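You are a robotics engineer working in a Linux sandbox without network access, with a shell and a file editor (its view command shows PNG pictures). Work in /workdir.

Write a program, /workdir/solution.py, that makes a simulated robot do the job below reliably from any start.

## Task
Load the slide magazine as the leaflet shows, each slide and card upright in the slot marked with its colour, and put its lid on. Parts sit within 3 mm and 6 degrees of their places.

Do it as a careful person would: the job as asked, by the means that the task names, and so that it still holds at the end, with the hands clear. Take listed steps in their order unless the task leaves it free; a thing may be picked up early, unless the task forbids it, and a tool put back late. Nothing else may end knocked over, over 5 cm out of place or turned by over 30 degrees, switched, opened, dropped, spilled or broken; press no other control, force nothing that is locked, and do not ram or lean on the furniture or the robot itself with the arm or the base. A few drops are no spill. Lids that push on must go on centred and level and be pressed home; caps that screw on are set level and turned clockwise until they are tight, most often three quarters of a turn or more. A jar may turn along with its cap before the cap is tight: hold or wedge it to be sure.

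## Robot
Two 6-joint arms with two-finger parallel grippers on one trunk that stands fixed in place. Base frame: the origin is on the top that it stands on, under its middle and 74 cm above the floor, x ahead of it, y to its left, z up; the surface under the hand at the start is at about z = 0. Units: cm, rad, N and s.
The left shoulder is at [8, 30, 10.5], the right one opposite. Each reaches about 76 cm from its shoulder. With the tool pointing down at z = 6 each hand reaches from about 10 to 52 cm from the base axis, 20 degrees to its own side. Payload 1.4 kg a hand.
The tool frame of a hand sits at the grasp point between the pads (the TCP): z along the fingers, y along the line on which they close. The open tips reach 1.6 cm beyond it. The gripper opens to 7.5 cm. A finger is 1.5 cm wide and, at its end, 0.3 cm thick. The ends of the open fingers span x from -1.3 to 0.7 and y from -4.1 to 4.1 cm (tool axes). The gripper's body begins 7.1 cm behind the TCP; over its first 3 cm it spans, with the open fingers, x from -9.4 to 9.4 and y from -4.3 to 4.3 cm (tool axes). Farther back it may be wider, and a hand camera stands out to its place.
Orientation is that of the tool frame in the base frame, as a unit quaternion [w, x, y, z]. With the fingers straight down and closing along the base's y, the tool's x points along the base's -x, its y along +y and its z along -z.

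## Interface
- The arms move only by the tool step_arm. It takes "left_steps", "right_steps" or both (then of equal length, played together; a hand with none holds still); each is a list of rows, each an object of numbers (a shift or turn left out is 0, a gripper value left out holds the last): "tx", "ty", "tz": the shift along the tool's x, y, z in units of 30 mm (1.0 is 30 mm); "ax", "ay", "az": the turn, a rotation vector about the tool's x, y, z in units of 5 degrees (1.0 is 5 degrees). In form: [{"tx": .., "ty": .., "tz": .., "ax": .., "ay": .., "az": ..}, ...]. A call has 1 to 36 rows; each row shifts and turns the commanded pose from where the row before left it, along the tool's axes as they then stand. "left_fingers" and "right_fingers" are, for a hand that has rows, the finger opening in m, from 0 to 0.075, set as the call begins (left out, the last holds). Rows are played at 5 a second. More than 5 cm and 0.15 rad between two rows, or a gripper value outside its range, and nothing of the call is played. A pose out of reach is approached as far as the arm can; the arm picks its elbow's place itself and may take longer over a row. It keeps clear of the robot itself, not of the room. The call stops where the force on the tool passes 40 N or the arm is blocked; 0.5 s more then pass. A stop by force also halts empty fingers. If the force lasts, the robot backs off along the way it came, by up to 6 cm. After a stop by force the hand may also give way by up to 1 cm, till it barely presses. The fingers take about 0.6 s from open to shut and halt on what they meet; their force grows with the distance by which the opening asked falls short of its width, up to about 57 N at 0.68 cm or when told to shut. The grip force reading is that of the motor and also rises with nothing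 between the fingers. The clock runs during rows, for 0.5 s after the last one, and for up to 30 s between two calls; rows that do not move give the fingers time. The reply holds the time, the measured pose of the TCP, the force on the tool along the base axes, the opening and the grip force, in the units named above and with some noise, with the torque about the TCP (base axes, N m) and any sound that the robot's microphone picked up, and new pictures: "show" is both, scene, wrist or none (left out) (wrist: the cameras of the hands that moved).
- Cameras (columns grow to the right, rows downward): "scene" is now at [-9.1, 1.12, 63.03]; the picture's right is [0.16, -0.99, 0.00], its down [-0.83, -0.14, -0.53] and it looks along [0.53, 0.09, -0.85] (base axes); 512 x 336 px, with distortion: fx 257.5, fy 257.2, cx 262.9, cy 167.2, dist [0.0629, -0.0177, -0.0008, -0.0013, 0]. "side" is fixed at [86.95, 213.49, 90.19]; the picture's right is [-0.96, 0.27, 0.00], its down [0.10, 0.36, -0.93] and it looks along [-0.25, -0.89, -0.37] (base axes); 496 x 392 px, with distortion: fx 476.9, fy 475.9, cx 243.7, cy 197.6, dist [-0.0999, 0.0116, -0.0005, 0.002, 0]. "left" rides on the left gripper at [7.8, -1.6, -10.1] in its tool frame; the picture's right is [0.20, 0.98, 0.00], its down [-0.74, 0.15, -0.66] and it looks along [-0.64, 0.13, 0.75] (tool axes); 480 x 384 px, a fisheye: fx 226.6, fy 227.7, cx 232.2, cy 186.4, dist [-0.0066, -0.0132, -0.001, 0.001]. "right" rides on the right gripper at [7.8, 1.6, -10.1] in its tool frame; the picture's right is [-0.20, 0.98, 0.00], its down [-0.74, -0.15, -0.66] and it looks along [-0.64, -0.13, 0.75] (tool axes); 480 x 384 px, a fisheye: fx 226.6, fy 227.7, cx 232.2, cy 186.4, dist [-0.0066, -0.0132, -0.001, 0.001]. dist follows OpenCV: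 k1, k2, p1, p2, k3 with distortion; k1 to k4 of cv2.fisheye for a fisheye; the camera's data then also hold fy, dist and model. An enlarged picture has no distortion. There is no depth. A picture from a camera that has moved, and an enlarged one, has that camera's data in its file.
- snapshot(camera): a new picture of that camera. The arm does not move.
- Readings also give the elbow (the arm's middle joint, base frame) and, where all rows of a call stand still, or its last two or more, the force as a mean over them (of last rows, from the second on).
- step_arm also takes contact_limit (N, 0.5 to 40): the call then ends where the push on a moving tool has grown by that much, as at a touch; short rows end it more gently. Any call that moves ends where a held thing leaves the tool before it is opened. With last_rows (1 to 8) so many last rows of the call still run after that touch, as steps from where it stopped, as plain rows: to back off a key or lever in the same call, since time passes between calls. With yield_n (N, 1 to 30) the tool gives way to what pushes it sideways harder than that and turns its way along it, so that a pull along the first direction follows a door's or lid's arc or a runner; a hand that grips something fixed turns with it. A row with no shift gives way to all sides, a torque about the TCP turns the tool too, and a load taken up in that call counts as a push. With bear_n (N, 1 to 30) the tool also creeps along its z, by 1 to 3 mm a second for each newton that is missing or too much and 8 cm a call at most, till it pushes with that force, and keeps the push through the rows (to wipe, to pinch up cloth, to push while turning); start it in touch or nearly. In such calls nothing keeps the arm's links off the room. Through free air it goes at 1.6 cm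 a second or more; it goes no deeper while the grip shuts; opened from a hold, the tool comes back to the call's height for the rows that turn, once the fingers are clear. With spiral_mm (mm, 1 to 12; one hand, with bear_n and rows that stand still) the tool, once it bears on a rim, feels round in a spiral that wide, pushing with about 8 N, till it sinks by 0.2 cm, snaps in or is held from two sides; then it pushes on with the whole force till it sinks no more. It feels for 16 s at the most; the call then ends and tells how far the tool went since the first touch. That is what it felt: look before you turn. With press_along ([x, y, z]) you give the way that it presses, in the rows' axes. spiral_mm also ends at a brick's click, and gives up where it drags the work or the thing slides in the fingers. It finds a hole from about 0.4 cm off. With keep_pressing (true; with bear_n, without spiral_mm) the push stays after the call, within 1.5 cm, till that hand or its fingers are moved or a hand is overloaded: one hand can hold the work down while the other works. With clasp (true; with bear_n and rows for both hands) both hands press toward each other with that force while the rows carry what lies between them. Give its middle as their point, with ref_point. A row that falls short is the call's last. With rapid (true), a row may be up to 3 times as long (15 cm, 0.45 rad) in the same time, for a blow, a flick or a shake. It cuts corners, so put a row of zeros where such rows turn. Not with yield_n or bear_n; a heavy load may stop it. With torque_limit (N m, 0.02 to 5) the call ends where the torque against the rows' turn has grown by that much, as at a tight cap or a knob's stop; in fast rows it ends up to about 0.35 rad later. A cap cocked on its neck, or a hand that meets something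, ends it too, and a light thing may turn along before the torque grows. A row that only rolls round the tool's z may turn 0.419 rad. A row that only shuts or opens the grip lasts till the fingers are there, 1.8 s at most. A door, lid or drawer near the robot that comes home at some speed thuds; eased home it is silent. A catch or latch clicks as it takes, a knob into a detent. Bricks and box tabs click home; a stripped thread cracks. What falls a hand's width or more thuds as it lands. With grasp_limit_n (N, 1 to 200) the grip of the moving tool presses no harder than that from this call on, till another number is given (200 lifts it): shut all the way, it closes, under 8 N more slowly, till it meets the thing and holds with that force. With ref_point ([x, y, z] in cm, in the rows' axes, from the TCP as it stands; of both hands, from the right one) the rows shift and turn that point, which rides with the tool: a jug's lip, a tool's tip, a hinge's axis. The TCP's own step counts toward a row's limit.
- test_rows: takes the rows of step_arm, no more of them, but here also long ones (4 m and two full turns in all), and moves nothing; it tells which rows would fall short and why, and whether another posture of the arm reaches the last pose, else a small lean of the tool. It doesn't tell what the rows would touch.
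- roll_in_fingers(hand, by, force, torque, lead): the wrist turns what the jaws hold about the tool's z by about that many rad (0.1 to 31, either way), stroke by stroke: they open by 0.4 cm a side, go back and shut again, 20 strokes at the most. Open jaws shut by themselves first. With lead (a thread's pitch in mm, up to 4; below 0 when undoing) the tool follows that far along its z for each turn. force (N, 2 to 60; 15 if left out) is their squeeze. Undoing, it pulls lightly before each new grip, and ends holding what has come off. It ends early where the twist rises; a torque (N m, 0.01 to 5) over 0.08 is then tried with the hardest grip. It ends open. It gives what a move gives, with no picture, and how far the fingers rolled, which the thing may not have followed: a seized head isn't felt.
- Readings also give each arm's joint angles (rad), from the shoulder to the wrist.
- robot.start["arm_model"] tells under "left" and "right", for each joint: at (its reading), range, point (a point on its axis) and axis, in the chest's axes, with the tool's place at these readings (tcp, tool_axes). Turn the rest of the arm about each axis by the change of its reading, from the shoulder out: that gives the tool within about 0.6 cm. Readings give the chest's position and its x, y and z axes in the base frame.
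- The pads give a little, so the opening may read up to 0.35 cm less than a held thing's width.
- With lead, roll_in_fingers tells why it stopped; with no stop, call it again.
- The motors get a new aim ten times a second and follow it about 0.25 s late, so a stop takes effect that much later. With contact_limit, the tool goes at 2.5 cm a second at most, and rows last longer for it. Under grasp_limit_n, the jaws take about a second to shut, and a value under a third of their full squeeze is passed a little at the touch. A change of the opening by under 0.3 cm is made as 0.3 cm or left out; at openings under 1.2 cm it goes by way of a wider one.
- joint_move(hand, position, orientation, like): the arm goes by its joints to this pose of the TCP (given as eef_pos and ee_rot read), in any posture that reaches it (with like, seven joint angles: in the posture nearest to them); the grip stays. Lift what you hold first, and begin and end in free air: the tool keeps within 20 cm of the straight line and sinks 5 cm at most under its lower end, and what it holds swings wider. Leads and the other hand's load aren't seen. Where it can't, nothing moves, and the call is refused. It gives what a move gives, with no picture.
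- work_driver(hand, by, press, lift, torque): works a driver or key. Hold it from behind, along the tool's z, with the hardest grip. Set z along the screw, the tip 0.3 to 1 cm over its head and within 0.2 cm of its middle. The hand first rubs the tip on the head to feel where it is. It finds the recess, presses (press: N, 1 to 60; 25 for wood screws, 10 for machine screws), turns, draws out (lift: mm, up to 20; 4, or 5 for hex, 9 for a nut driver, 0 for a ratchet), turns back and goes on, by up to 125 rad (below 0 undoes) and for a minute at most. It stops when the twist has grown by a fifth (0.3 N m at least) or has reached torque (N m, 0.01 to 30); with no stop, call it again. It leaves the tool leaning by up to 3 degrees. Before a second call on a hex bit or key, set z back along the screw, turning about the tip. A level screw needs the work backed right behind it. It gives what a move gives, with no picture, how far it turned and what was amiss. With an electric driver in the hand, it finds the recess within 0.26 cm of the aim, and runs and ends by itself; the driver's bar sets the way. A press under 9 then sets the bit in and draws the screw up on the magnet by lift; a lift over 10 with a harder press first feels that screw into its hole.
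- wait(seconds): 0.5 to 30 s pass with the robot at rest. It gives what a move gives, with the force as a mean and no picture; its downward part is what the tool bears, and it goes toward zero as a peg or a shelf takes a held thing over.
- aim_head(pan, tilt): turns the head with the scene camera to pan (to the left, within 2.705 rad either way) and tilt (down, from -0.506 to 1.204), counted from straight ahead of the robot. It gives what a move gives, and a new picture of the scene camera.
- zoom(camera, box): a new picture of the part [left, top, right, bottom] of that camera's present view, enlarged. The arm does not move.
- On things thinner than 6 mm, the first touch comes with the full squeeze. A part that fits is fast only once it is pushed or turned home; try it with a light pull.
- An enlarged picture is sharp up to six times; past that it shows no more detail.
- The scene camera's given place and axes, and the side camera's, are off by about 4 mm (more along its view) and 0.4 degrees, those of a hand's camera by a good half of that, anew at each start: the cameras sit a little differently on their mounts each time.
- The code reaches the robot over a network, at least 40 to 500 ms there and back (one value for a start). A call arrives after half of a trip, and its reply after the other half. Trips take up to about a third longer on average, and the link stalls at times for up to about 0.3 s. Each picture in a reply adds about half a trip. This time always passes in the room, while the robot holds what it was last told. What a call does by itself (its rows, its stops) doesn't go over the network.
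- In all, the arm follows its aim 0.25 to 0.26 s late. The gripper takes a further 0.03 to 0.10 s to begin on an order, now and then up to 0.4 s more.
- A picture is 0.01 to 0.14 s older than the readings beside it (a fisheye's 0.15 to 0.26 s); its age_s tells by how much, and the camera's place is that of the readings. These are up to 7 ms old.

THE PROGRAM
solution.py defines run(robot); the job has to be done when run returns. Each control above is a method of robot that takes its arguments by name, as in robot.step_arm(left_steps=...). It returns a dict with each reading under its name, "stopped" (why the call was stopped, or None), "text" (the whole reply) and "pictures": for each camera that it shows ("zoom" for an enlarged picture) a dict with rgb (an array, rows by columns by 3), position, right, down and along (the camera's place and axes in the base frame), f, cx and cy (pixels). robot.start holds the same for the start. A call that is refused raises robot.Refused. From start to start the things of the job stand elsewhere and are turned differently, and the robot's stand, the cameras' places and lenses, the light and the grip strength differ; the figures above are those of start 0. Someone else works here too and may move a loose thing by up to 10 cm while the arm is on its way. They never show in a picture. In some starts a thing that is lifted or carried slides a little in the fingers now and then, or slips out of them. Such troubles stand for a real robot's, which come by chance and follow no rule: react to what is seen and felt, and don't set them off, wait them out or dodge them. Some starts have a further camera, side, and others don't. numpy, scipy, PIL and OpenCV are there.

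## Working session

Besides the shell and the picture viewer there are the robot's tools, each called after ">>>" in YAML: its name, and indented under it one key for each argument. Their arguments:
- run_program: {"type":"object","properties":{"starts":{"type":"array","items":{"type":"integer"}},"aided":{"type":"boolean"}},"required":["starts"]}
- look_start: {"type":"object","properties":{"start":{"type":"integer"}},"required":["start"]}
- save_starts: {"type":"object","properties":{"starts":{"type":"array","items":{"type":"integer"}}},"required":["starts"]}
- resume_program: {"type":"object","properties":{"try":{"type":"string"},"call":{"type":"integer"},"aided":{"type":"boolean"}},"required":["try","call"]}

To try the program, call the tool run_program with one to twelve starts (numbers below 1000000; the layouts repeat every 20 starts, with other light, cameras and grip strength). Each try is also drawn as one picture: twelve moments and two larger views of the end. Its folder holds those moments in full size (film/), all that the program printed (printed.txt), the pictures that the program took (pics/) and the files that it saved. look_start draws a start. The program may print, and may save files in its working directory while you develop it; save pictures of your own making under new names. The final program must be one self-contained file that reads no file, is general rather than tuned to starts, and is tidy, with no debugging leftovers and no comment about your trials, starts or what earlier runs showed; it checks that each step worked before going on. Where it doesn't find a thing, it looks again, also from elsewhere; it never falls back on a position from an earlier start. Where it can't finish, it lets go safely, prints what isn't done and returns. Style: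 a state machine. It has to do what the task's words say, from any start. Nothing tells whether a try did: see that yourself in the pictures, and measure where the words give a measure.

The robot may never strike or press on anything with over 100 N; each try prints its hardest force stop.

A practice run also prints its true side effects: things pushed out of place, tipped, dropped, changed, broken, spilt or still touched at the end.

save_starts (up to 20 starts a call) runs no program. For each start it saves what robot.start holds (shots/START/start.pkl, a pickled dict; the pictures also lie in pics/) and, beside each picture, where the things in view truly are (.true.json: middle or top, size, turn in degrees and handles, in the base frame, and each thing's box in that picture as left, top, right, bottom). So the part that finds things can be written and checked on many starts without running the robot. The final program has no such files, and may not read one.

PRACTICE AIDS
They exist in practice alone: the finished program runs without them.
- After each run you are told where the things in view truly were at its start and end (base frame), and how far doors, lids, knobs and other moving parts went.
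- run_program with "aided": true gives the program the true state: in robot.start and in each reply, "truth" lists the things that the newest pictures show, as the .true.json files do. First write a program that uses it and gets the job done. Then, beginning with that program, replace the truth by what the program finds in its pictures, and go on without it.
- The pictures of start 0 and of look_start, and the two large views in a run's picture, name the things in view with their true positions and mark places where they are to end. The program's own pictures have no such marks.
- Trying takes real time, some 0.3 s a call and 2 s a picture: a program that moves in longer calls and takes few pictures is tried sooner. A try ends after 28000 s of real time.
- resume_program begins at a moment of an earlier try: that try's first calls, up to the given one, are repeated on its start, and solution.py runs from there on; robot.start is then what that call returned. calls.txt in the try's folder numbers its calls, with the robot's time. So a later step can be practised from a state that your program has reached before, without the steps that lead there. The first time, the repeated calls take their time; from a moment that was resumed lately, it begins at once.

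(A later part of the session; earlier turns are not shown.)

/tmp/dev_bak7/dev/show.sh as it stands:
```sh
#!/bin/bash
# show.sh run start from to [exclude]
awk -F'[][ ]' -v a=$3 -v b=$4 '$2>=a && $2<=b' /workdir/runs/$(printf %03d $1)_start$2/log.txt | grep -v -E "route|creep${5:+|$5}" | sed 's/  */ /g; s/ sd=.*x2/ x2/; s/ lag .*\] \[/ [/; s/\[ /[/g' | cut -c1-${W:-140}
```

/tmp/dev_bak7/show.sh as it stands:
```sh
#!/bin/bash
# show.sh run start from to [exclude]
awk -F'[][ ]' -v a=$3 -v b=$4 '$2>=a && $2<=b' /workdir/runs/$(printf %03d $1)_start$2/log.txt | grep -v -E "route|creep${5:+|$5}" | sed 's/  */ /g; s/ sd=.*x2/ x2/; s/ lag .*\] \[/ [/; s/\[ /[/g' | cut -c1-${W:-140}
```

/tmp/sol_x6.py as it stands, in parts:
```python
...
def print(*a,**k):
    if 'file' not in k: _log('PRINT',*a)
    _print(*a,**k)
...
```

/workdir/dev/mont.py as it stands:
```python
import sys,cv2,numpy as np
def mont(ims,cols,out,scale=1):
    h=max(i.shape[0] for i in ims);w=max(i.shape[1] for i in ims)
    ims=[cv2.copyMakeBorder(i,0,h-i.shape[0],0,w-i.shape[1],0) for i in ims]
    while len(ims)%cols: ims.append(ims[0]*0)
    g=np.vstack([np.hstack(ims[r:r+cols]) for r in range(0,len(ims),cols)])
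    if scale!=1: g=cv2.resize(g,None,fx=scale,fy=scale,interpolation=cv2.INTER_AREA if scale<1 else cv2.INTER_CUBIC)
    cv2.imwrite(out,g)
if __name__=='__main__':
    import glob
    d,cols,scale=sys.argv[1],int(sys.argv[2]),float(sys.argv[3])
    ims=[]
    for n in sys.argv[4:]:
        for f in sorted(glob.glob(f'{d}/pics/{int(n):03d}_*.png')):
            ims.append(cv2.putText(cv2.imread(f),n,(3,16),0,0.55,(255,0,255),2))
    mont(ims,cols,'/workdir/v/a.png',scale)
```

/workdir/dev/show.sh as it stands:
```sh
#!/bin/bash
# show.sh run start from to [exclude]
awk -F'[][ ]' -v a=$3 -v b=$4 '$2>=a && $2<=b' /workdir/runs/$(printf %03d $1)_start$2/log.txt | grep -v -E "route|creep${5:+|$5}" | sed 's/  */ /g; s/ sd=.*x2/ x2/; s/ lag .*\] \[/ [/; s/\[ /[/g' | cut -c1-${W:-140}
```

```bash
cd /workdir/dev; W=190 ./show.sh 38 5009 183 215; echo ...;  W=190 ./show.sh 38 5009 247 330 | head -120; sed -n '185,204p' ../runs/038_start5009/calls.txt | cut -c1-220
```

```text
[183 399s] dip 0.78 [0.04 0.18 2.1 0.25 -1.33 -0.73] -> [0.18 0.43 2.1 0.85 -1.54 -0.82] [-1 17 0 -28 1 0] [-1.7, -1.1, 2.9]
[184 401s] dip 0.78 [0.18 0.43 2.1 0.85 -1.54 -0.82] -> [0.23 0.68 2.09 1.5 -1.75 -0.63] [-1 18 1 -30 -4 -1] [-2.5, 0.0, 4.4]
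[185 403s] dip 0.78 [0.23 0.68 2.09 1.5 -1.75 -0.63] -> [0.2 0.82 2.05 1.8 -1.8 -0.56] [2 10 0 -16 0 1] [-6.0, -3.8, 5.1]
[186 403s] #151 purple s=0.55 c=0.55 n=8 d=[0. -0. 0. 0.04 0.01 0. ] x2=0
[186 403s] #152 W purple s=0.71 c=0.52 n=8 d=[0. -0.15 -0.02 -0.79 0.02 0.01] x2=0
[187 403s] #153 magazine s=0.57 c=0.52 n=18 d=[0.04 0.03 0.09 0.09 0.01 -0.1 ] x2=1
[187 403s] #154 W magazine s=0.44 c=0.77 n=11 d=[0.07 -0.92 0.07 0.07 -0.02 -2.62] x2=1
[188 407s] ALIGN right purple op=4.92 off=[0.12 0.59 3.85 1.37 -2.01 -0.63]
[190 410s] #155 purple s=0.66 c=0.45 n=15 d=[0. -0.05 0.02 -2.46 0. 0.02] x2=0
[190 410s] #156 W purple s=0.77 c=0.49 n=14 d=[0. -0.03 0.12 -5.75 0.02 0.02] x2=1
[191 410s] #157 magazine s=0.39 c=0.76 n=27 d=[0.01 0.07 0.07 0.03 0.05 -0.18] x2=2
[191 410s] #158 W magazine s=0.42 c=0.82 n=25 d=[-0.26 -0.09 0.04 0.04 0.03 -0.28] x2=0
[192 418s] STOPPED step_arm stopped in row 20 (right hand): the arm was blocked (hand on something outside); the commanded pose is now the measured one
[192 418s] PRINT Trouble: the right arm was stopped: stopped in row 20 (right hand): the arm was blocked (hand on something outside); the commanded pose is now the measured one
[192 418s] RECOVER right purple op=4.92 off=[0.14 0.14 3.77 2.47 -1.04 0.38]
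[195 426s] SEARCH right purple op=4.92 off=[8.89 -16.37 38.89 -6.16 1.95 -35.23]
[196 426s] #159 magazine s=0.82 c=0.97 n=168 d=[0.26 0.22 0.04 -0.12 -0.01 0.68] x2=12
[196 426s] #160 W magazine s=0.83 c=0.97 n=168 d=[0.29 0.25 0.02 0.05 -0.1 0.93] x2=1
[197 426s] #161 rack s=0.72 c=0.84 n=243 d=[-0.07 0.07 0. -0.07 -0.03 0.23] x2=1
[197 426s] #162 W rack s=0.72 c=0.84 n=243 d=[-0.07 0.07 0. -0.07 -0.01 0.25] x2=0
[198 426s] #163 rack s=0.75 c=0.94 n=324 d=[-0.06 0.02 -0.02 -0.02 0.07 -0.17] x2=1
[198 426s] #164 W rack s=0.75 c=0.94 n=324 d=[-0.09 0.01 -0. -0.02 0.07 -0.17] x2=0
[199 426s] #165 lid s=0.75 c=0.96 n=138 d=[1.43 -0.55 0.01 0.02 0.06 -0.56] x2=2
[199 426s] #166 W lid s=0.75 c=0.96 n=138 d=[1.43 -0.55 0.01 0.02 0.06 -0.56] x2=1
[199 426s] CHOOSE right purple op=4.92 off=[8.67 -16.57 38.88 -6.35 1.9 -35.65]
[199 426s] CARRY right purple op=4.92 off=[8.67 -16.57 38.88 -6.35 1.9 -35.65]
[201 441s] #167 purple s=0.77 c=0.61 n=25 d=[0. -0.01 -0.02 -0.04 0.06 0.03] x2=0
[201 441s] #168 W purple s=0.79 c=0.62 n=25 d=[-0. -0.04 -0.03 -0.63 0.07 0.04] x2=0
[202 441s] #169 magazine s=0.66 c=0.73 n=69 d=[0.12 -0.02 -0.03 -0.14 -0.06 0.03] x2=1
[202 441s] #170 W magazine s=0.66 c=0.69 n=69 d=[0.14 -0.03 -0.03 -0.15 -0.01 0.18] x2=0
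[202 441s] ALIGN right purple op=4.92 off=[0.39 -1.33 6.41 -0.79 0.26 -0.69]
[203 447s] STOPPED step_arm stopped in row 13 (right hand): the arm was blocked (hand on something outside); the commanded pose is now the measured one
[203 447s] PRINT Trouble: the right arm was stopped: stopped in row 13 (right hand): the arm was blocked (hand on something outside); the commanded pose is now the measured one
[203 447s] RECOVER right purple op=4.92 off=[0.25 0.28 3.72 2.19 -0.43 -0.17]
[206 456s] SEARCH right purple op=4.92 off=[8.41 -16.76 38.7 -6.24 2.18 -35.43]
[207 456s] #171 magazine s=0.84 c=0.97 n=169 d=[-0.02 0.02 0.01 -0. -0.13 0.23] x2=1
[207 456s] #172 W magazine s=0.83 c=0.97 n=169 d=[-0.02 0.02 0.01 0.05 -0.1 0.33] x2=0
[208 456s] #173 rack s=0.72 c=0.84 n=243 d=[-0. 0.01 -0. -0.05 -0.02 0.11] x2=0
[208 456s] #174 W rack s=0.72 c=0.84 n=243 d=[-0. 0.01 -0. -0.05 -0.01 0.12] x2=0
[209 456s] #175 rack s=0.75 c=0.94 n=324 d=[-0.01 -0. -0.01 -0.02 0.06 -0.08] x2=0
[209 456s] #176 W rack s=0.75 c=0.94 n=324 d=[-0.02 -0.01 -0. -0.02 0.06 -0.08] x2=0
[210 456s] #177 lid s=0.76 c=0.96 n=138 d=[0.01 -0.01 0.01 0.02 0.06 0.01] x2=0
[210 456s] #178 W lid s=0.76 c=0.96 n=138 d=[0.01 -0.01 0.01 0.02 0.05 0.01] x2=0
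[210 456s] CHOOSE right purple op=4.92 off=[8.38 -16.79 38.7 -6.25 2.17 -35.58]
[210 456s] CARRY right purple op=4.92 off=[8.38 -16.79 38.7 -6.25 2.17 -35.58]
[212 471s] #179 purple s=0.79 c=0.58 n=25 d=[0. -0. -0.01 -0.06 0.06 0.03] x2=0
[212 471s] #180 W purple s=0.81 c=0.58 n=25 d=[-0. -0.06 -0.03 -1.15 0.07 0.05] x2=0
[213 471s] #181 magazine s=0.66 c=0.73 n=71 d=[0.05 -0.03 -0.02 -0.12 -0.01 -0.06] x2=0
[213 471s] #182 W magazine s=0.67 c=0.73 n=71 d=[0.06 -0.05 -0.01 -0.13 -0.02 -0.05] x2=0
[213 471s] ALIGN right purple op=4.92 off=[0.2 -1.58 6.32 -0.73 0.23 -0.57]
[214 477s] STOPPED step_arm stopped in row 13 (right hand): the arm was blocked (hand on something outside); the commanded pose is now the measured one
[214 477s] PRINT Trouble: the right arm was stopped: stopped in row 13 (right hand): the arm was blocked (hand on something outside); the commanded pose is now the measured one
[214 477s] RECOVER right purple op=4.92 off=[0.35 0.25 3.79 2.39 -0.52 -0.07]
...
[247 566s] STOPPED step_arm stopped in row 13 (right hand): the arm was blocked (hand on something outside); the commanded pose is now the measured one
[247 566s] PRINT Trouble: the right arm was stopped: stopped in row 13 (right hand): the arm was blocked (hand on something outside); the commanded pose is now the measured one
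[247 566s] RECOVER right purple op=4.92 off=[0.18 0.07 3.94 3.06 -0.49 -0.2 ]
[250 574s] SEARCH right purple op=4.92 off=[8.5 -16.62 38.65 -6.64 2.35 -35.83]
[251 574s] #219 magazine s=0.84 c=0.97 n=170 d=[-0. 0.01 0.01 0.01 -0.13 0.11] x2=1
[251 574s] #220 W magazine s=0.84 c=0.97 n=170 d=[-0. 0.01 0.01 0.04 -0.12 0.16] x2=0
[252 574s] #221 rack s=0.72 c=0.84 n=243 d=[0. 0. -0. -0.04 -0. 0.03] x2=0
[252 574s] #222 W rack s=0.72 c=0.84 n=243 d=[0. 0. -0. -0.04 0. 0.04] x2=0
[253 574s] #223 rack s=0.75 c=0.94 n=324 d=[-0. -0. -0.01 -0.01 0.07 -0.03] x2=0
[253 574s] #224 W rack s=0.76 c=0.94 n=324 d=[-0.01 -0. -0. -0.02 0.06 -0.03] x2=0
[254 574s] #225 lid s=0.76 c=0.96 n=138 d=[0. -0. 0. -0. 0.06 -0. ] x2=0
[254 574s] #226 W lid s=0.76 c=0.96 n=138 d=[0. -0. 0.01 -0. 0.06 -0. ] x2=0
[254 574s] CHOOSE right purple op=4.92 off=[8.48 -16.64 38.65 -6.64 2.35 -35.91]
[254 574s] CARRY right purple op=4.92 off=[8.48 -16.64 38.65 -6.64 2.35 -35.91]
[256 589s] #227 purple s=0.37 c=0.46 n=25 d=[0.01 0.01 -0. 0.03 -0. 0.01] x2=0
[256 589s] #228 W purple s=0.85 c=0.61 n=26 d=[0.01 0.03 -0.42 0.59 -0.02 0.02] x2=2
[257 589s] #229 magazine s=0.66 c=0.75 n=70 d=[0.03 -0.01 -0.02 -0.11 -0.01 -0.05] x2=0
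[257 589s] #230 W magazine s=0.66 c=0.74 n=70 d=[0.04 -0.01 -0.02 -0.13 -0.01 -0.09] x2=0
[257 589s] ALIGN right purple op=4.92 off=[0.25 -1.37 6.05 0.12 0.1 -0.45]
[259 594s] #231 purple s=0.84 c=0.63 n=15 d=[0.01 -0. -0. -0.07 0.01 0.02] x2=0
[259 594s] #232 W purple s=0.86 c=0.62 n=15 d=[0. -0.02 -0.06 2.14 0. 0.02] x2=0
[260 594s] #233 magazine s=0.49 c=0.66 n=19 d=[0.01 0.09 0.12 0.08 -0.01 -0.09] x2=3
[260 594s] #234 W magazine s=0.50 c=0.78 n=21 d=[-0.23 0.34 0.05 0.04 0.02 -0.73] x2=1
[261 598s] nudge [-0.28 -0.42 0.26 0.26 -0.22 0.49] -> [0.04 -0.2 0.48 0.65 -1.44 -0.38] [15 20 3 -46 30 3] [-3.4, -4.1, 7.8]
[262 600s] STOPPED step_arm stopped in row 4 (right hand): the arm was blocked (hand on something outside); the commanded pose is now the measured one
[262 600s] PRINT Trouble: the right arm was stopped: stopped in row 4 (right hand): the arm was blocked (hand on something outside); the commanded pose is now the measured one
[262 600s] RECOVER right purple op=4.92 off=[0.18 -0.08 3.38 3.12 -0.7 -0.03]
[265 609s] SEARCH right purple op=4.92 off=[8.87 -16.88 38.08 -6.24 2.43 -34.7 ]
[266 609s] #235 magazine s=0.83 c=0.95 n=171 d=[0.2 -0.32 0.01 0.01 -0.07 0.7 ] x2=16
[266 609s] #236 W magazine s=0.84 c=0.95 n=171 d=[0.21 -0.31 0.01 0.03 -0.13 0.81] x2=1
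[267 609s] #237 rack s=0.72 c=0.84 n=243 d=[0. 0. -0. -0.04 0. 0.03] x2=0
[267 609s] #238 W rack s=0.72 c=0.84 n=243 d=[-0. 0. -0. -0.04 0.01 0.03] x2=0
[268 609s] #239 rack s=0.75 c=0.94 n=324 d=[-0. -0. -0.01 -0.01 0.07 -0.03] x2=0
[268 609s] #240 W rack s=0.75 c=0.94 n=324 d=[-0.01 -0. -0. -0.01 0.06 -0.03] x2=0
[269 609s] #241 lid s=0.76 c=0.96 n=138 d=[0. -0. 0. -0.01 0.06 0. ] x2=0
[269 609s] #242 W lid s=0.76 c=0.96 n=138 d=[0. -0. 0.01 -0.01 0.06 0. ] x2=0
[269 609s] CHOOSE right purple op=4.92 off=[8.57 -16.68 38.08 -6.22 2.46 -35.23]
[269 609s] CARRY right purple op=4.92 off=[8.57 -16.68 38.08 -6.22 2.46 -35.23]
[271 624s] #243 purple s=0.37 c=0.47 n=26 d=[0. 0.01 0. 0.11 -0.01 0.01] x2=0
[271 624s] #244 W purple s=0.89 c=0.64 n=27 d=[0.01 0.04 -0.65 0.61 -0.06 0.02] x2=4
[272 624s] #245 magazine s=0.65 c=0.69 n=73 d=[0.07 -0.04 -0.01 -0.07 -0.03 0.06] x2=1
[272 624s] #246 W magazine s=0.65 c=0.69 n=73 d=[0.07 -0.07 0. -0.07 -0.01 0.19] x2=0
[272 624s] ALIGN right purple op=4.92 off=[0.15 -1.47 5.61 0.22 0.09 -0.75]
[274 629s] #247 purple s=0.94 c=0.62 n=16 d=[0.01 0. 0. -0.13 -0.02 -0. ] x2=0
[274 629s] #248 W purple s=0.95 c=0.62 n=16 d=[0.01 0. 0. -0.28 -0.02 -0.01] x2=0
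[275 629s] #249 magazine s=0.60 c=0.84 n=20 d=[-0.01 0.1 0.09 0.04 0.03 -0.16] x2=2
[275 629s] #250 W magazine s=0.64 c=0.89 n=20 d=[-0.18 0.27 0.03 0.04 0.06 -0.18] x2=0
[276 633s] nudge [-0.3 -0.42 -0.27 -0.28 0.7 -0.09] -> [-0.14 -0.17 -0.26 0.25 0.02 0.26] [2 23 3 -41 -8 6] [-0.6, -0.7, 1.6]
[277 635s] nudge [-0.14 -0.17 -0.26 0.25 0.02 0.26] -> [-0.09 -0.11 -0.49 0.83 0.36 0.11] [-2 17 1 -19 -1 12] [-0.8, -0.3, 2.8]
[278 636s] nudge [-0.09 -0.11 -0.49 0.83 0.36 0.11] -> [-0.02 0.06 -0.07 0.78 -0.65 0.82] [0 -4 -1 -10 -11 -7] [2.4, 0.6, -0.9]
[278 636s] INSERT right purple op=4.92 off=[-0.03 0.04 2.63 1.96 -0.09 0.81]
[279 639s] dip 1.03 [-0.02 0.13 2.63 1.96 -0.09 0.81] -> [-0.13 0.14 2.19 1.54 0.18 0.9 ] [2 16 1 -9 1 2] [-3.9, -2.0, 6.8]
[280 641s] STOPPED step_arm stopped in row 7 (right hand): the arm was blocked (hand on something outside); the commanded pose is now the measured one
[280 641s] PRINT Trouble: the right arm was stopped: stopped in row 7 (right hand): the arm was blocked (hand on something outside); the commanded pose is now the measured one
[280 641s] RECOVER right purple op=4.92 off=[-0.06 0.07 2.27 1.66 0.19 0.82]
[283 650s] SEARCH right purple op=4.92 off=[8.47 -16.9 37.55 -5.81 2.19 -35.12]
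[284 650s] #251 magazine s=0.84 c=0.95 n=171 d=[0.16 -0.25 0. 0.04 -0.1 0.31] x2=12
[284 650s] #252 W magazine s=0.84 c=0.95 n=171 d=[0.17 -0.25 0.01 0.03 -0.14 0.36] x2=1
[285 650s] #253 rack s=0.72 c=0.84 n=243 d=[-0. 0. -0. -0.04 0. 0.02] x2=0
[285 650s] #254 W rack s=0.72 c=0.84 n=243 d=[-0. 0. -0. -0.04 0. 0.03] x2=0
[286 650s] #255 rack s=0.75 c=0.94 n=324 d=[-0. -0. -0. -0.01 0.07 -0.03] x2=0
[286 650s] #256 W rack s=0.75 c=0.94 n=324 d=[-0.01 -0. -0. -0.01 0.06 -0.03] x2=0
[287 650s] #257 lid s=0.76 c=0.96 n=138 d=[0. -0. 0. -0.01 0.06 -0. ] x2=0
[287 650s] #258 W lid s=0.76 c=0.96 n=138 d=[0. -0. 0.01 -0.01 0.06 -0. ] x2=0
[287 650s] CHOOSE right purple op=4.92 off=[8.29 -16.71 37.55 -5.81 2.21 -35.32]
[287 650s] CARRY right purple op=4.92 off=[8.29 -16.71 37.55 -5.81 2.21 -35.32]
[289 665s] #259 purple s=0.90 c=0.63 n=27 d=[0. -0.01 -0. -0. -0.03 -0. ] x2=0
[289 665s] #260 W purple s=0.90 c=0.63 n=27 d=[0. -0.01 -0. -0.05 -0.03 0. ] x2=0
[290 665s] #261 magazine s=0.67 c=0.84 n=68 d=[0.06 -0.03 -0.03 -0.06 0.02 -0.15] x2=0
[290 665s] #262 W magazine s=0.75 c=0.88 n=67 d=[0.06 -0.23 -0.03 -0.09 0.09 -0.19] x2=0
[290 665s] ALIGN right purple op=4.92 off=[0.16 -1.13 6.4 -0.15 0.14 -0.47]
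[292 670s] #263 purple s=0.92 c=0.62 n=16 d=[0.01 -0. 0. -0.09 -0.01 -0. ] x2=0
[292 670s] #264 W purple s=0.94 c=0.62 n=16 d=[0. -0.01 0.01 -0.67 0.01 -0. ] x2=0
[293 670s] #265 magazine s=0.59 c=0.77 n=21 d=[0.03 0.18 0.15 0.07 -0.02 -0.08] x2=6
[293 670s] #266 W magazine s=0.54 c=0.87 n=24 d=[-0.19 0.48 0.05 0.05 0.03 -0.14] x2=1
[294 674s] nudge [-0.26 -0.18 -0.53 -0.45 1.01 -0.26] -> [-0.11 -0.06 -0.1 0.27 0.27 -0.27] [-1 0 1 -20 -2 9] [0.3, 0.1, 1.2]
[295 676s] nudge [-0.11 -0.06 -0.1 0.27 0.27 -0.27] -> [-0.09 -0.08 -0.09 0.18 0.2 -0.27] [0 0 0 0 0 -2] [-0.6, -0.1, 0.7]
[296 677s] nudge [-0.09 -0.08 -0.09 0.18 0.2 -0.27] -> [0.03 -0.02 0.23 0.49 -0.48 -0.26] [0 0 1 -14 0 2] [-0.8, 0.0, 1.5]
[296 677s] INSERT right purple op=4.92 off=[0.06 0.05 2.92 1.65 -0.25 -0.27]
[297 680s] dip 1.32 [0.07 0.12 2.92 1.65 -0.25 -0.27] -> [0.09 0.03 1.95 0.63 0.13 -0.31] [-2 33 2 -16 -1 0] [-2.3, -0.8, 2.5]
[298 682s] STOPPED step_arm stopped in row 7 (right hand): the arm was blocked (hand on something outside); the commanded pose is now the measured one
[298 682s] PRINT Trouble: the right arm was stopped: stopped in row 7 (right hand): the arm was blocked (hand on something outside); the commanded pose is now the measured one
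[298 682s] RECOVER right purple op=4.92 off=[0.06 0.07 2.04 0.79 0.07 -0.23]
[301 691s] STOPPED step_arm stopped in row 13 (right hand): the held thing left the tool; the commanded pose is now the measured one
[301 691s] SOUND ['heard: thud']
[301 691s] PRINT Trouble: the right arm was stopped: stopped in row 13 (right hand): the held thing left the tool; the commanded pose is now the measured one
[301 691s] RECOVER right purple op=2.0 off=[9.91 -7.66 31.58 -4.13 1.59 -26.67]
[304 696s] SEARCH right purple op=5.59
[305 696s] #267 magazine s=0.84 c=0.95 n=170 d=[-0.07 0.08 0.01 -0.01 -0.14 0.36] x2=2
[305 696s] #268 W magazine s=0.84 c=0.95 n=170 d=[-0.07 0.09 0.01 0.04 -0.13 0.44] x2=0
[306 696s] #269 rack s=0.72 c=0.84 n=243 d=[-0. 0. -0. -0.04 0. 0.02] x2=0
[306 696s] #270 W rack s=0.72 c=0.84 n=243 d=[-0. 0. -0. -0.04 0. 0.02] x2=0
[307 696s] #271 rack s=0.69 c=0.80 n=345 d=[-0. 0. -0. -0.03 0.07 -0.03] x2=0
[307 696s] #272 W rack s=0.69 c=0.80 n=345 d=[-0.01 0. -0. -0.03 0.07 -0.03] x2=0
[308 696s] #273 lid s=0.76 c=0.96 n=138 d=[0. -0. 0. -0.01 0.06 0. ] x2=0
[308 696s] #274 W lid s=0.76 c=0.96 n=138 d=[0. -0. 0. -0.01 0.06 0. ] x2=0
[308 696s] RETRIEVE right purple op=5.59
[309 696s] #275 magazine s=0.80 c=0.94 n=84 d=[0.02 -0. 0.01 0.03 -0.15 -0.02] x2=1
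[309 696s] #276 rack s=0.60 c=0.79 n=85 d=[0.02 -0.01 0.01 0.05 0.16 0.02] x2=1
[309 696s] #277 lid s=0.73 c=-0.00 n=48 d=[-0. 0.01 0.01 -0.05 -0.03 0.04] x2=1
[311 714s] #278 magazine s=0.77 c=0.88 n=140 d=[0.12 -0.14 -0.33 -0.47 -0.15 0.12] x2=2
[311 714s] #279 rack s=0.75 c=0.88 n=97 d=[-0.1 0.11 -0.09 -0.01 -0.06 -0.04] x2=3
[311 714s] #280 lid s=0.68 c=0.98 n=32 d=[-0.02 0.03 0.06 -0.02 -0.1 0.03] x2=2
[313 720s] #281 magazine s=0.80 c=0.92 n=123 d=[0.26 0.02 -0.05 -0.02 -0.24 0.05] x2=1
[313 720s] #282 rack s=0.77 c=0.86 n=111 d=[0.01 -0.02 0.03 -0.1 -0.33 -0.07] x2=2
[313 720s] #283 lid s=0.63 c=-0.00 n=40 d=[-0.05 -0.01 -0.06 0.03 -0.11 -0.03] x2=3
[315 726s] #284 magazine s=0.77 c=0.89 n=111 d=[0.31 -0.08 -0.11 -0.33 -0. -0.61] x2=3
[315 726s] #285 rack s=0.76 c=0.92 n=160 d=[0.01 0.06 -0.06 -0.22 -0.03 -0.07] x2=2
[315 726s] #286 lid s=0.67 c=0.00 n=35 d=[-0.04 -0. 0.05 0.04 -0.12 -0.04] x2=3
[317 735s] #287 magazine s=0.78 c=0.83 n=78 d=[0.02 -0.1 -0.16 -0.19 0.02 0.2 ] x2=1
[317 735s] #288 rack s=0.69 c=0.83 n=177 d=[0.01 -0.09 -0.13 0.07 0.5 -0.24] x2=3
[317 735s] #289 lid s=0.74 c=0.97 n=126 d=[-0.01 0.01 -0.05 0.02 0.17 0.09] x2=1
[319 762s] #290 magazine s=0.73 c=0.89 n=47 d=[-0. -0.01 -0.01 0.02 -0.03 -0. ] x2=0
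[319 762s] #291 rack s=0.59 c=0.58 n=69 d=[0.01 -0. 0.01 0.08 0.11 0. ] x2=1
[321 772s] #292 magazine s=0.78 c=0.88 n=103 d=[-0.28 -0.09 -0.08 -0.3 0.42 0.15] x2=1
[321 772s] #293 rack s=0.73 c=0.49 n=55 d=[-0.03 -0.05 0.01 0.08 0. -0.09] x2=1
[323 780s] #294 magazine s=0.71 c=0.88 n=107 d=[0.21 0.03 -0.22 -0.18 -0.22 0.13] x2=2
[323 780s] #295 rack s=0.55 c=0.79 n=75 d=[-0.03 0.01 -0.02 -0.12 0.04 -0.06] x2=1
[325 786s] #296 magazine s=0.82 c=0.89 n=88 d=[0.37 -0. -0.15 -0.23 -0.25 -0.17] x2=3
[325 786s] #297 rack s=0.54 c=0.62 n=47 d=[-0.03 0.01 -0.03 -0.01 -0.04 0.05] x2=1
185 403.3 s step_arm
186 403.6 s zoom
187 404.4 s zoom
188 407.4 s step_arm
189 410.4 s step_arm
190 410.7 s zoom
191 411.5 s zoom
192 417.7 s step_arm
193 418.6 s joint_move
194 421.5 s step_arm
195 426.3 s step_arm
196 426.6 s zoom
197 428.4 s zoom
198 431.4 s zoom
199 435.1 s zoom
200 440.9 s step_arm
201 441.1 s zoom
202 442.1 s zoom
203 447.0 s step_arm
204 448.0 s joint_move
```

```bash
cd /workdir/dev; W=220 ./show.sh 38 5009 160 183; cat pm.py; ls ../runs/038_start5009/film; python3 pm.py 3 1 38:5009:180:186:187:190:191:260:293
```

```text
[160 350s] #137 magazine s=0.74 c=0.91 n=149 d=[-0.04 -0.15 -0.09 -0.31 0.06 -0.13] x2=1
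[160 350s] #138 W magazine s=0.74 c=0.91 n=149 d=[-0.04 -0.16 -0.08 -0.32 0.04 -0.16] x2=1
[160 350s] ALIGN right purple op=4.92 off=[0.5 -1.44 6.98 -0.06 -0.04 -0.78]
[162 356s] #139 purple s=0.85 c=0.56 n=21 d=[0. -0. 0.01 -0.07 0.02 0.02] x2=0
[162 356s] #140 W purple s=0.86 c=0.56 n=21 d=[0. -0.01 0.01 -0.5 0.03 0.02] x2=0
[163 356s] #141 magazine s=0.66 c=0.76 n=94 d=[-0.02 -0.04 -0.02 -0.08 0.01 -0.08] x2=0
[163 356s] #142 W magazine s=0.67 c=0.74 n=94 d=[-0.02 -0.06 -0. -0.08 0.01 -0.11] x2=0
[164 360s] nudge [-0.09 -0.12 -0.29 -0.53 0.58 -0.53] -> [-0.02 0.01 -0.11 0.15 0.39 -0.67] [-1 -1 2 -11 -3 10] [0.8, -1.0, 1.5]
[164 360s] INSERT right purple op=4.92 off=[0.02 0.07 2.59 0.75 0.02 -0.68]
[165 362s] dip 0.98 [0.02 0.1 2.59 0.75 0.02 -0.68] -> [-0.02 0.09 1.9 0.04 0.33 -0.55] [-1 21 2 -9 -3 0] [-2.6, -1.7, 2.6]
[166 365s] dip 0.79 [-0.02 0.09 1.9 0.04 0.33 -0.55] -> [-0. 0.41 1.85 0.58 0.52 -0.59] [0 14 0 -24 -2 6] [-1.6, -1.3, 3.5]
[167 367s] dip 0.79 [-0. 0.41 1.85 0.58 0.52 -0.59] -> [0.02 0.63 1.81 0.93 0.42 -0.61] [2 9 1 -16 2 1] [-1.7, -2.2, 3.7]
[168 369s] dip 0.79 [0.02 0.63 1.81 0.93 0.42 -0.61] -> [0.09 0.89 1.75 1.39 0.46 -0.58] [-2 12 0 -21 -3 2] [-2.5, -0.2, 4.2]
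[169 371s] dip 0.75 [0.09 0.89 1.75 1.39 0.46 -0.58] -> [0.04 0.97 1.51 1.26 0.44 -0.52] [3 10 0 -8 2 0] [-3.1, -2.3, 4.1]
[170 371s] #143 purple s=0.30 c=0.51 n=8 d=[0. -0. 0.01 0.01 -0.02 -0. ] x2=0
[170 371s] #144 W purple s=0.51 c=0.57 n=16 d=[-0. -0.46 -0.03 -2.7 0.03 0. ] x2=1
[171 371s] #145 magazine s=0.67 c=0.76 n=73 d=[0.03 -0.06 -0.01 -0.06 0.07 -0.08] x2=1
[171 371s] #146 W magazine s=0.67 c=0.76 n=74 d=[0.03 -0.08 0. -0.06 0.05 -0.13] x2=0
[172 376s] ALIGN right purple op=4.92 off=[0.08 0.56 3.69 -1.66 0.35 -0.42]
[174 378s] #147 purple s=0.71 c=0.54 n=26 d=[-0. -0.04 0.11 -9.22 0.01 0. ] x2=5
[174 378s] #148 W purple s=0.74 c=0.54 n=26 d=[-0. -0.03 0.12 -9.32 0.05 -0.01] x2=2
[175 378s] #149 magazine s=0.64 c=0.76 n=86 d=[-0.02 0.06 0.01 -0.04 0.02 0.01] x2=0
[175 378s] #150 W magazine s=0.64 c=0.76 n=86 d=[-0.03 0.09 -0.02 -0.05 0.03 -0.01] x2=0
[176 387s] nudge [-0.48 -0.42 -0.14 -5.68 8.37 -0.62] -> [-0.35 0.25 -0.46 -0.47 1.02 0.21] [-18 63 154 -379 -43 41] [0.5, 1.0, 3.0]
[177 388s] nudge [-0.35 0.25 -0.46 -0.47 1.02 0.21] -> [0.15 0.08 0.31 -0.36 -0.6 -0.87] [3 -9 -1 -17 26 -2] [1.5, 0.6, -0.7]
[178 390s] nudge [0.15 0.08 0.31 -0.36 -0.6 -0.87] -> [0.07 0.14 0.26 -0.29 -0.46 -0.8 ] [2 0 1 0 0 2] [1.1, 0.9, -0.6]
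[179 391s] nudge [0.07 0.14 0.26 -0.29 -0.46 -0.8 ] -> [-0.18 0.01 -0.28 -1.07 0.58 -0.82] [2 0 -1 24 4 -7] [2.0, 0.4, -1.3]
[180 392s] nudge [-0.18 0.01 -0.28 -1.07 0.58 -0.82] -> [-0.15 -0.04 -0.27 -1.4 0.33 -0.79] [1 -1 0 0 2 -7] [2.6, 0.5, -2.0]
[180 392s] INSERT right purple op=4.92 off=[-0.07 -0.02 2.42 -0.12 -1.29 -0.78]
[181 395s] dip 0.82 [-0.02 -0.03 2.43 -0.12 -1.29 -0.78] -> [0.04 0.03 2.12 -0.15 -1.22 -0.8 ] [-2 16 2 -18 -1 1] [-1.0, -0.5, 2.8]
[182 397s] dip 0.78 [0.04 0.03 2.12 -0.15 -1.22 -0.8 ] -> [0.04 0.18 2.1 0.25 -1.33 -0.73] [1 10 2 -19 -1 0] [-1.5, -0.9, 2.2]
[183 399s] dip 0.78 [0.04 0.18 2.1 0.25 -1.33 -0.73] -> [0.18 0.43 2.1 0.85 -1.54 -0.82] [-1 17 0 -28 1 0] [-1.7, -1.1, 2.9]
"""pm.py cols scale run:start:n ...  montage of the pictures taken at these calls"""
import sys,glob,os,cv2
from mont import mont
ims=[]
for a in sys.argv[3:]:
    r,s,*ns=a.split(':');d=f'/workdir/runs/{int(r):03d}_start{s}'
    calls=[l.split() for l in open(d+'/calls.txt') if l[0].isdigit()];pc=[int(c[0]) for c in calls if c[3] in('zoom','snapshot','aim_head')]
    fs=sorted((f for f in glob.glob(f'{d}/pics/*.png') if '/000_' not in f),key=lambda f:int(os.path.basename(f).split('_')[0]))
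    assert len(fs)==len(pc),(len(fs),len(pc))
    for n in ns: ims.append(cv2.putText(cv2.resize(cv2.imread(fs[pc.index(int(n))]),(480,384)),f'{s}:{n}',(3,18),0,.6,(255,0,255),2))
mont(ims,int(sys.argv[1]),'/workdir/v/a.png',float(sys.argv[2]))
00_0s.png
01_41s.png
02_87s.png
03_147s.png
04_229s.png
05_356s.png
06_490s.png
07_677s.png
08_868s.png
09_1072s.png
10_1255s.png
11_1527s.pngTraceback (most recent call last):
  File "/workdir/dev/pm.py", line 10, in <module>
    for n in ns: ims.append(cv2.putText(cv2.resize(cv2.imread(fs[pc.index(int(n))]),(480,384)),f'{s}:{n}',(3,18),0,.6,(255,0,255),2))
                                                                 ~~~~~~~~^^^^^^^^
ValueError: 180 is not in list
```

View /workdir/runs/038_start5009/film.png

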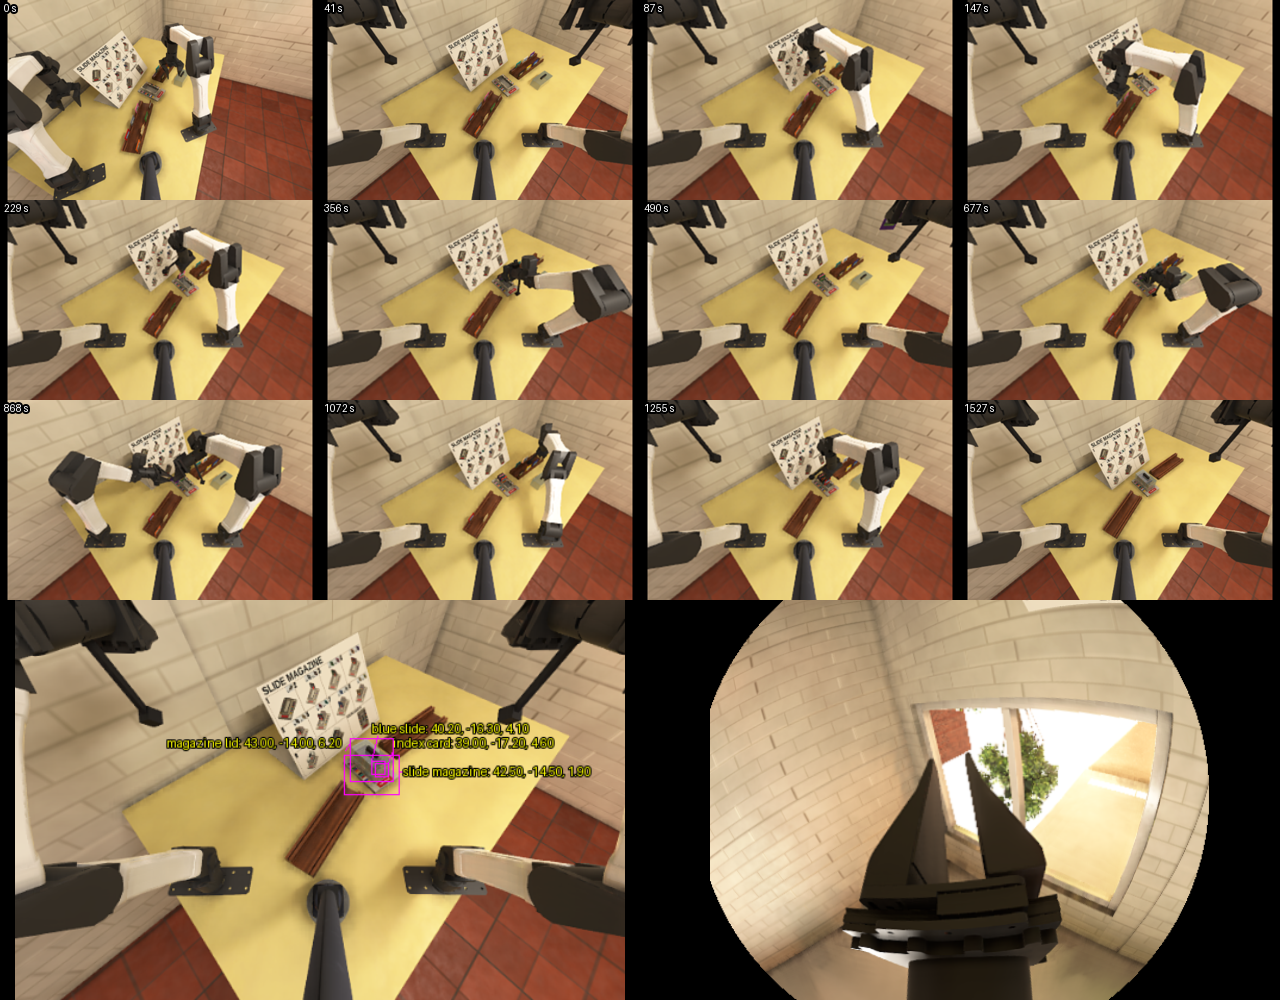

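```bash
cd /workdir/dev; W=220 ./show.sh 38 5009 146 160; python3 pm.py 3 0.9 38:5009:162:163:170:171:187:191:201:260:293; cp ../v/a.png ../v/b.png; python3 - <<'EOF'
import cv2,numpy as np
ims=[cv2.imread(f'/workdir/runs/038_start5009/film/{n}.png') for n in ('05_356s','07_677s')]
print(ims[0].shape)
h,w=ims[0].shape[:2]
cv2.imwrite('/workdir/v/a.png',np.hstack([cv2.resize(i[int(.15*h):int(.65*h),int(.4*w):int(.85*w)],None,fx=3,fy=3,interpolation=cv2.INTER_CUBIC) for i in ims]))
EOF
```

```text
[146 317s] #123 magazine s=0.85 c=0.94 n=150 d=[0.02 0.12 0.02 0.02 -0.13 -0.03] x2=1
[146 317s] #124 W magazine s=0.85 c=0.94 n=150 d=[0.01 0.12 0.02 0.01 -0.12 -0.03] x2=0
[147 317s] #125 green s=0.71 c=0.65 n=20 d=[-0.04 0. 0.01 -0.39 -0.12 -0.11] x2=1
[147 317s] #126 W green s=0.76 c=0.65 n=20 d=[-0.01 -0.01 -0.02 -0.49 -0.93 -0.06] x2=0
[147 317s] CHOOSE right green op=0.81 off=[-0.03 0.01 0.01 -0.36 -0.11 -0.07] DONE
[147 317s] APPROACH right purple op=0.81 grip=[-0. -1.42 2.64 -87.26 87.26 55.59] cost=4.61 q=[-0.32 0.92 1.03 0.35 0.68 -0.6 ]
[149 325s] #127 rack s=0.71 c=0.79 n=87 d=[0.78 -0.93 0.15 0.12 -1.24 -0.56] x2=11
[149 325s] #128 W rack s=0.71 c=0.79 n=87 d=[0.78 -0.94 0.16 0.09 -1.2 -0.52] x2=7
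[149 325s] #129 purple s=0.95 c=0.58 n=22 d=[-0.01 0.01 -0. -0.08 -0.11 0.04] x2=0
[151 331s] #130 rack s=0.56 c=0.79 n=49 d=[-0.05 -0.08 0.01 0.06 -0.14 -0.16] x2=1
[151 331s] #131 W rack s=0.55 c=0.80 n=49 d=[-0.06 -0.11 0.01 0.05 -0.12 -0.08] x2=0
[151 331s] #132 purple s=0.89 c=0.51 n=10 d=[-0.01 -0. 0.03 -0. -0.1 0. ] x2=0
[151 331s] GRASP right purple op=6.97
[152 335s] nudge [-0.05 0.02 -0.73 0.07 0.74 0.05] -> [-0.28 0.06 -1.05 0.3 1.17 0.1 ] [-1 -2 13 -2 -2 0] [2.6, -0.6, -0.1]
[153 337s] nudge [-0.28 0.06 -1.05 0.3 1.17 0.1 ] -> [-0.16 0.09 -0.69 0.31 0.68 0.05] [1 -5 1 -8 -1 5] [1.8, -1.4, -1.0]
[154 339s] nudge [-0.16 0.09 -0.69 0.31 0.68 0.05] -> [0.14 -0.07 0.09 -0.19 -0.68 -0.02] [-1 -9 -3 -14 1 0] [3.8, -0.5, -0.9]
[157 345s] #133 purple s=0.95 c=0.48 n=21 d=[0. 0.03 0.24 0.08 0.15 -0.01] x2=6
[157 345s] #134 W purple s=0.95 c=0.48 n=21 d=[-0. 0.03 0.25 -0.47 0.17 -0. ] x2=1
[157 345s] CARRY right purple op=4.92 off=[33.66 4.86 6.98 0.01 -0.73 4.21]
[159 350s] #135 purple s=0.96 c=0.52 n=21 d=[0. -0.01 0.02 -0.14 0.07 0. ] x2=0
[159 350s] #136 W purple s=0.97 c=0.52 n=21 d=[0. -0.01 0.02 -0.7 0.09 0.01] x2=0
[160 350s] #137 magazine s=0.74 c=0.91 n=149 d=[-0.04 -0.15 -0.09 -0.31 0.06 -0.13] x2=1
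[160 350s] #138 W magazine s=0.74 c=0.91 n=149 d=[-0.04 -0.16 -0.08 -0.32 0.04 -0.16] x2=1
[160 350s] ALIGN right purple op=4.92 off=[0.5 -1.44 6.98 -0.06 -0.04 -0.78]
(400, 640, 3)
```

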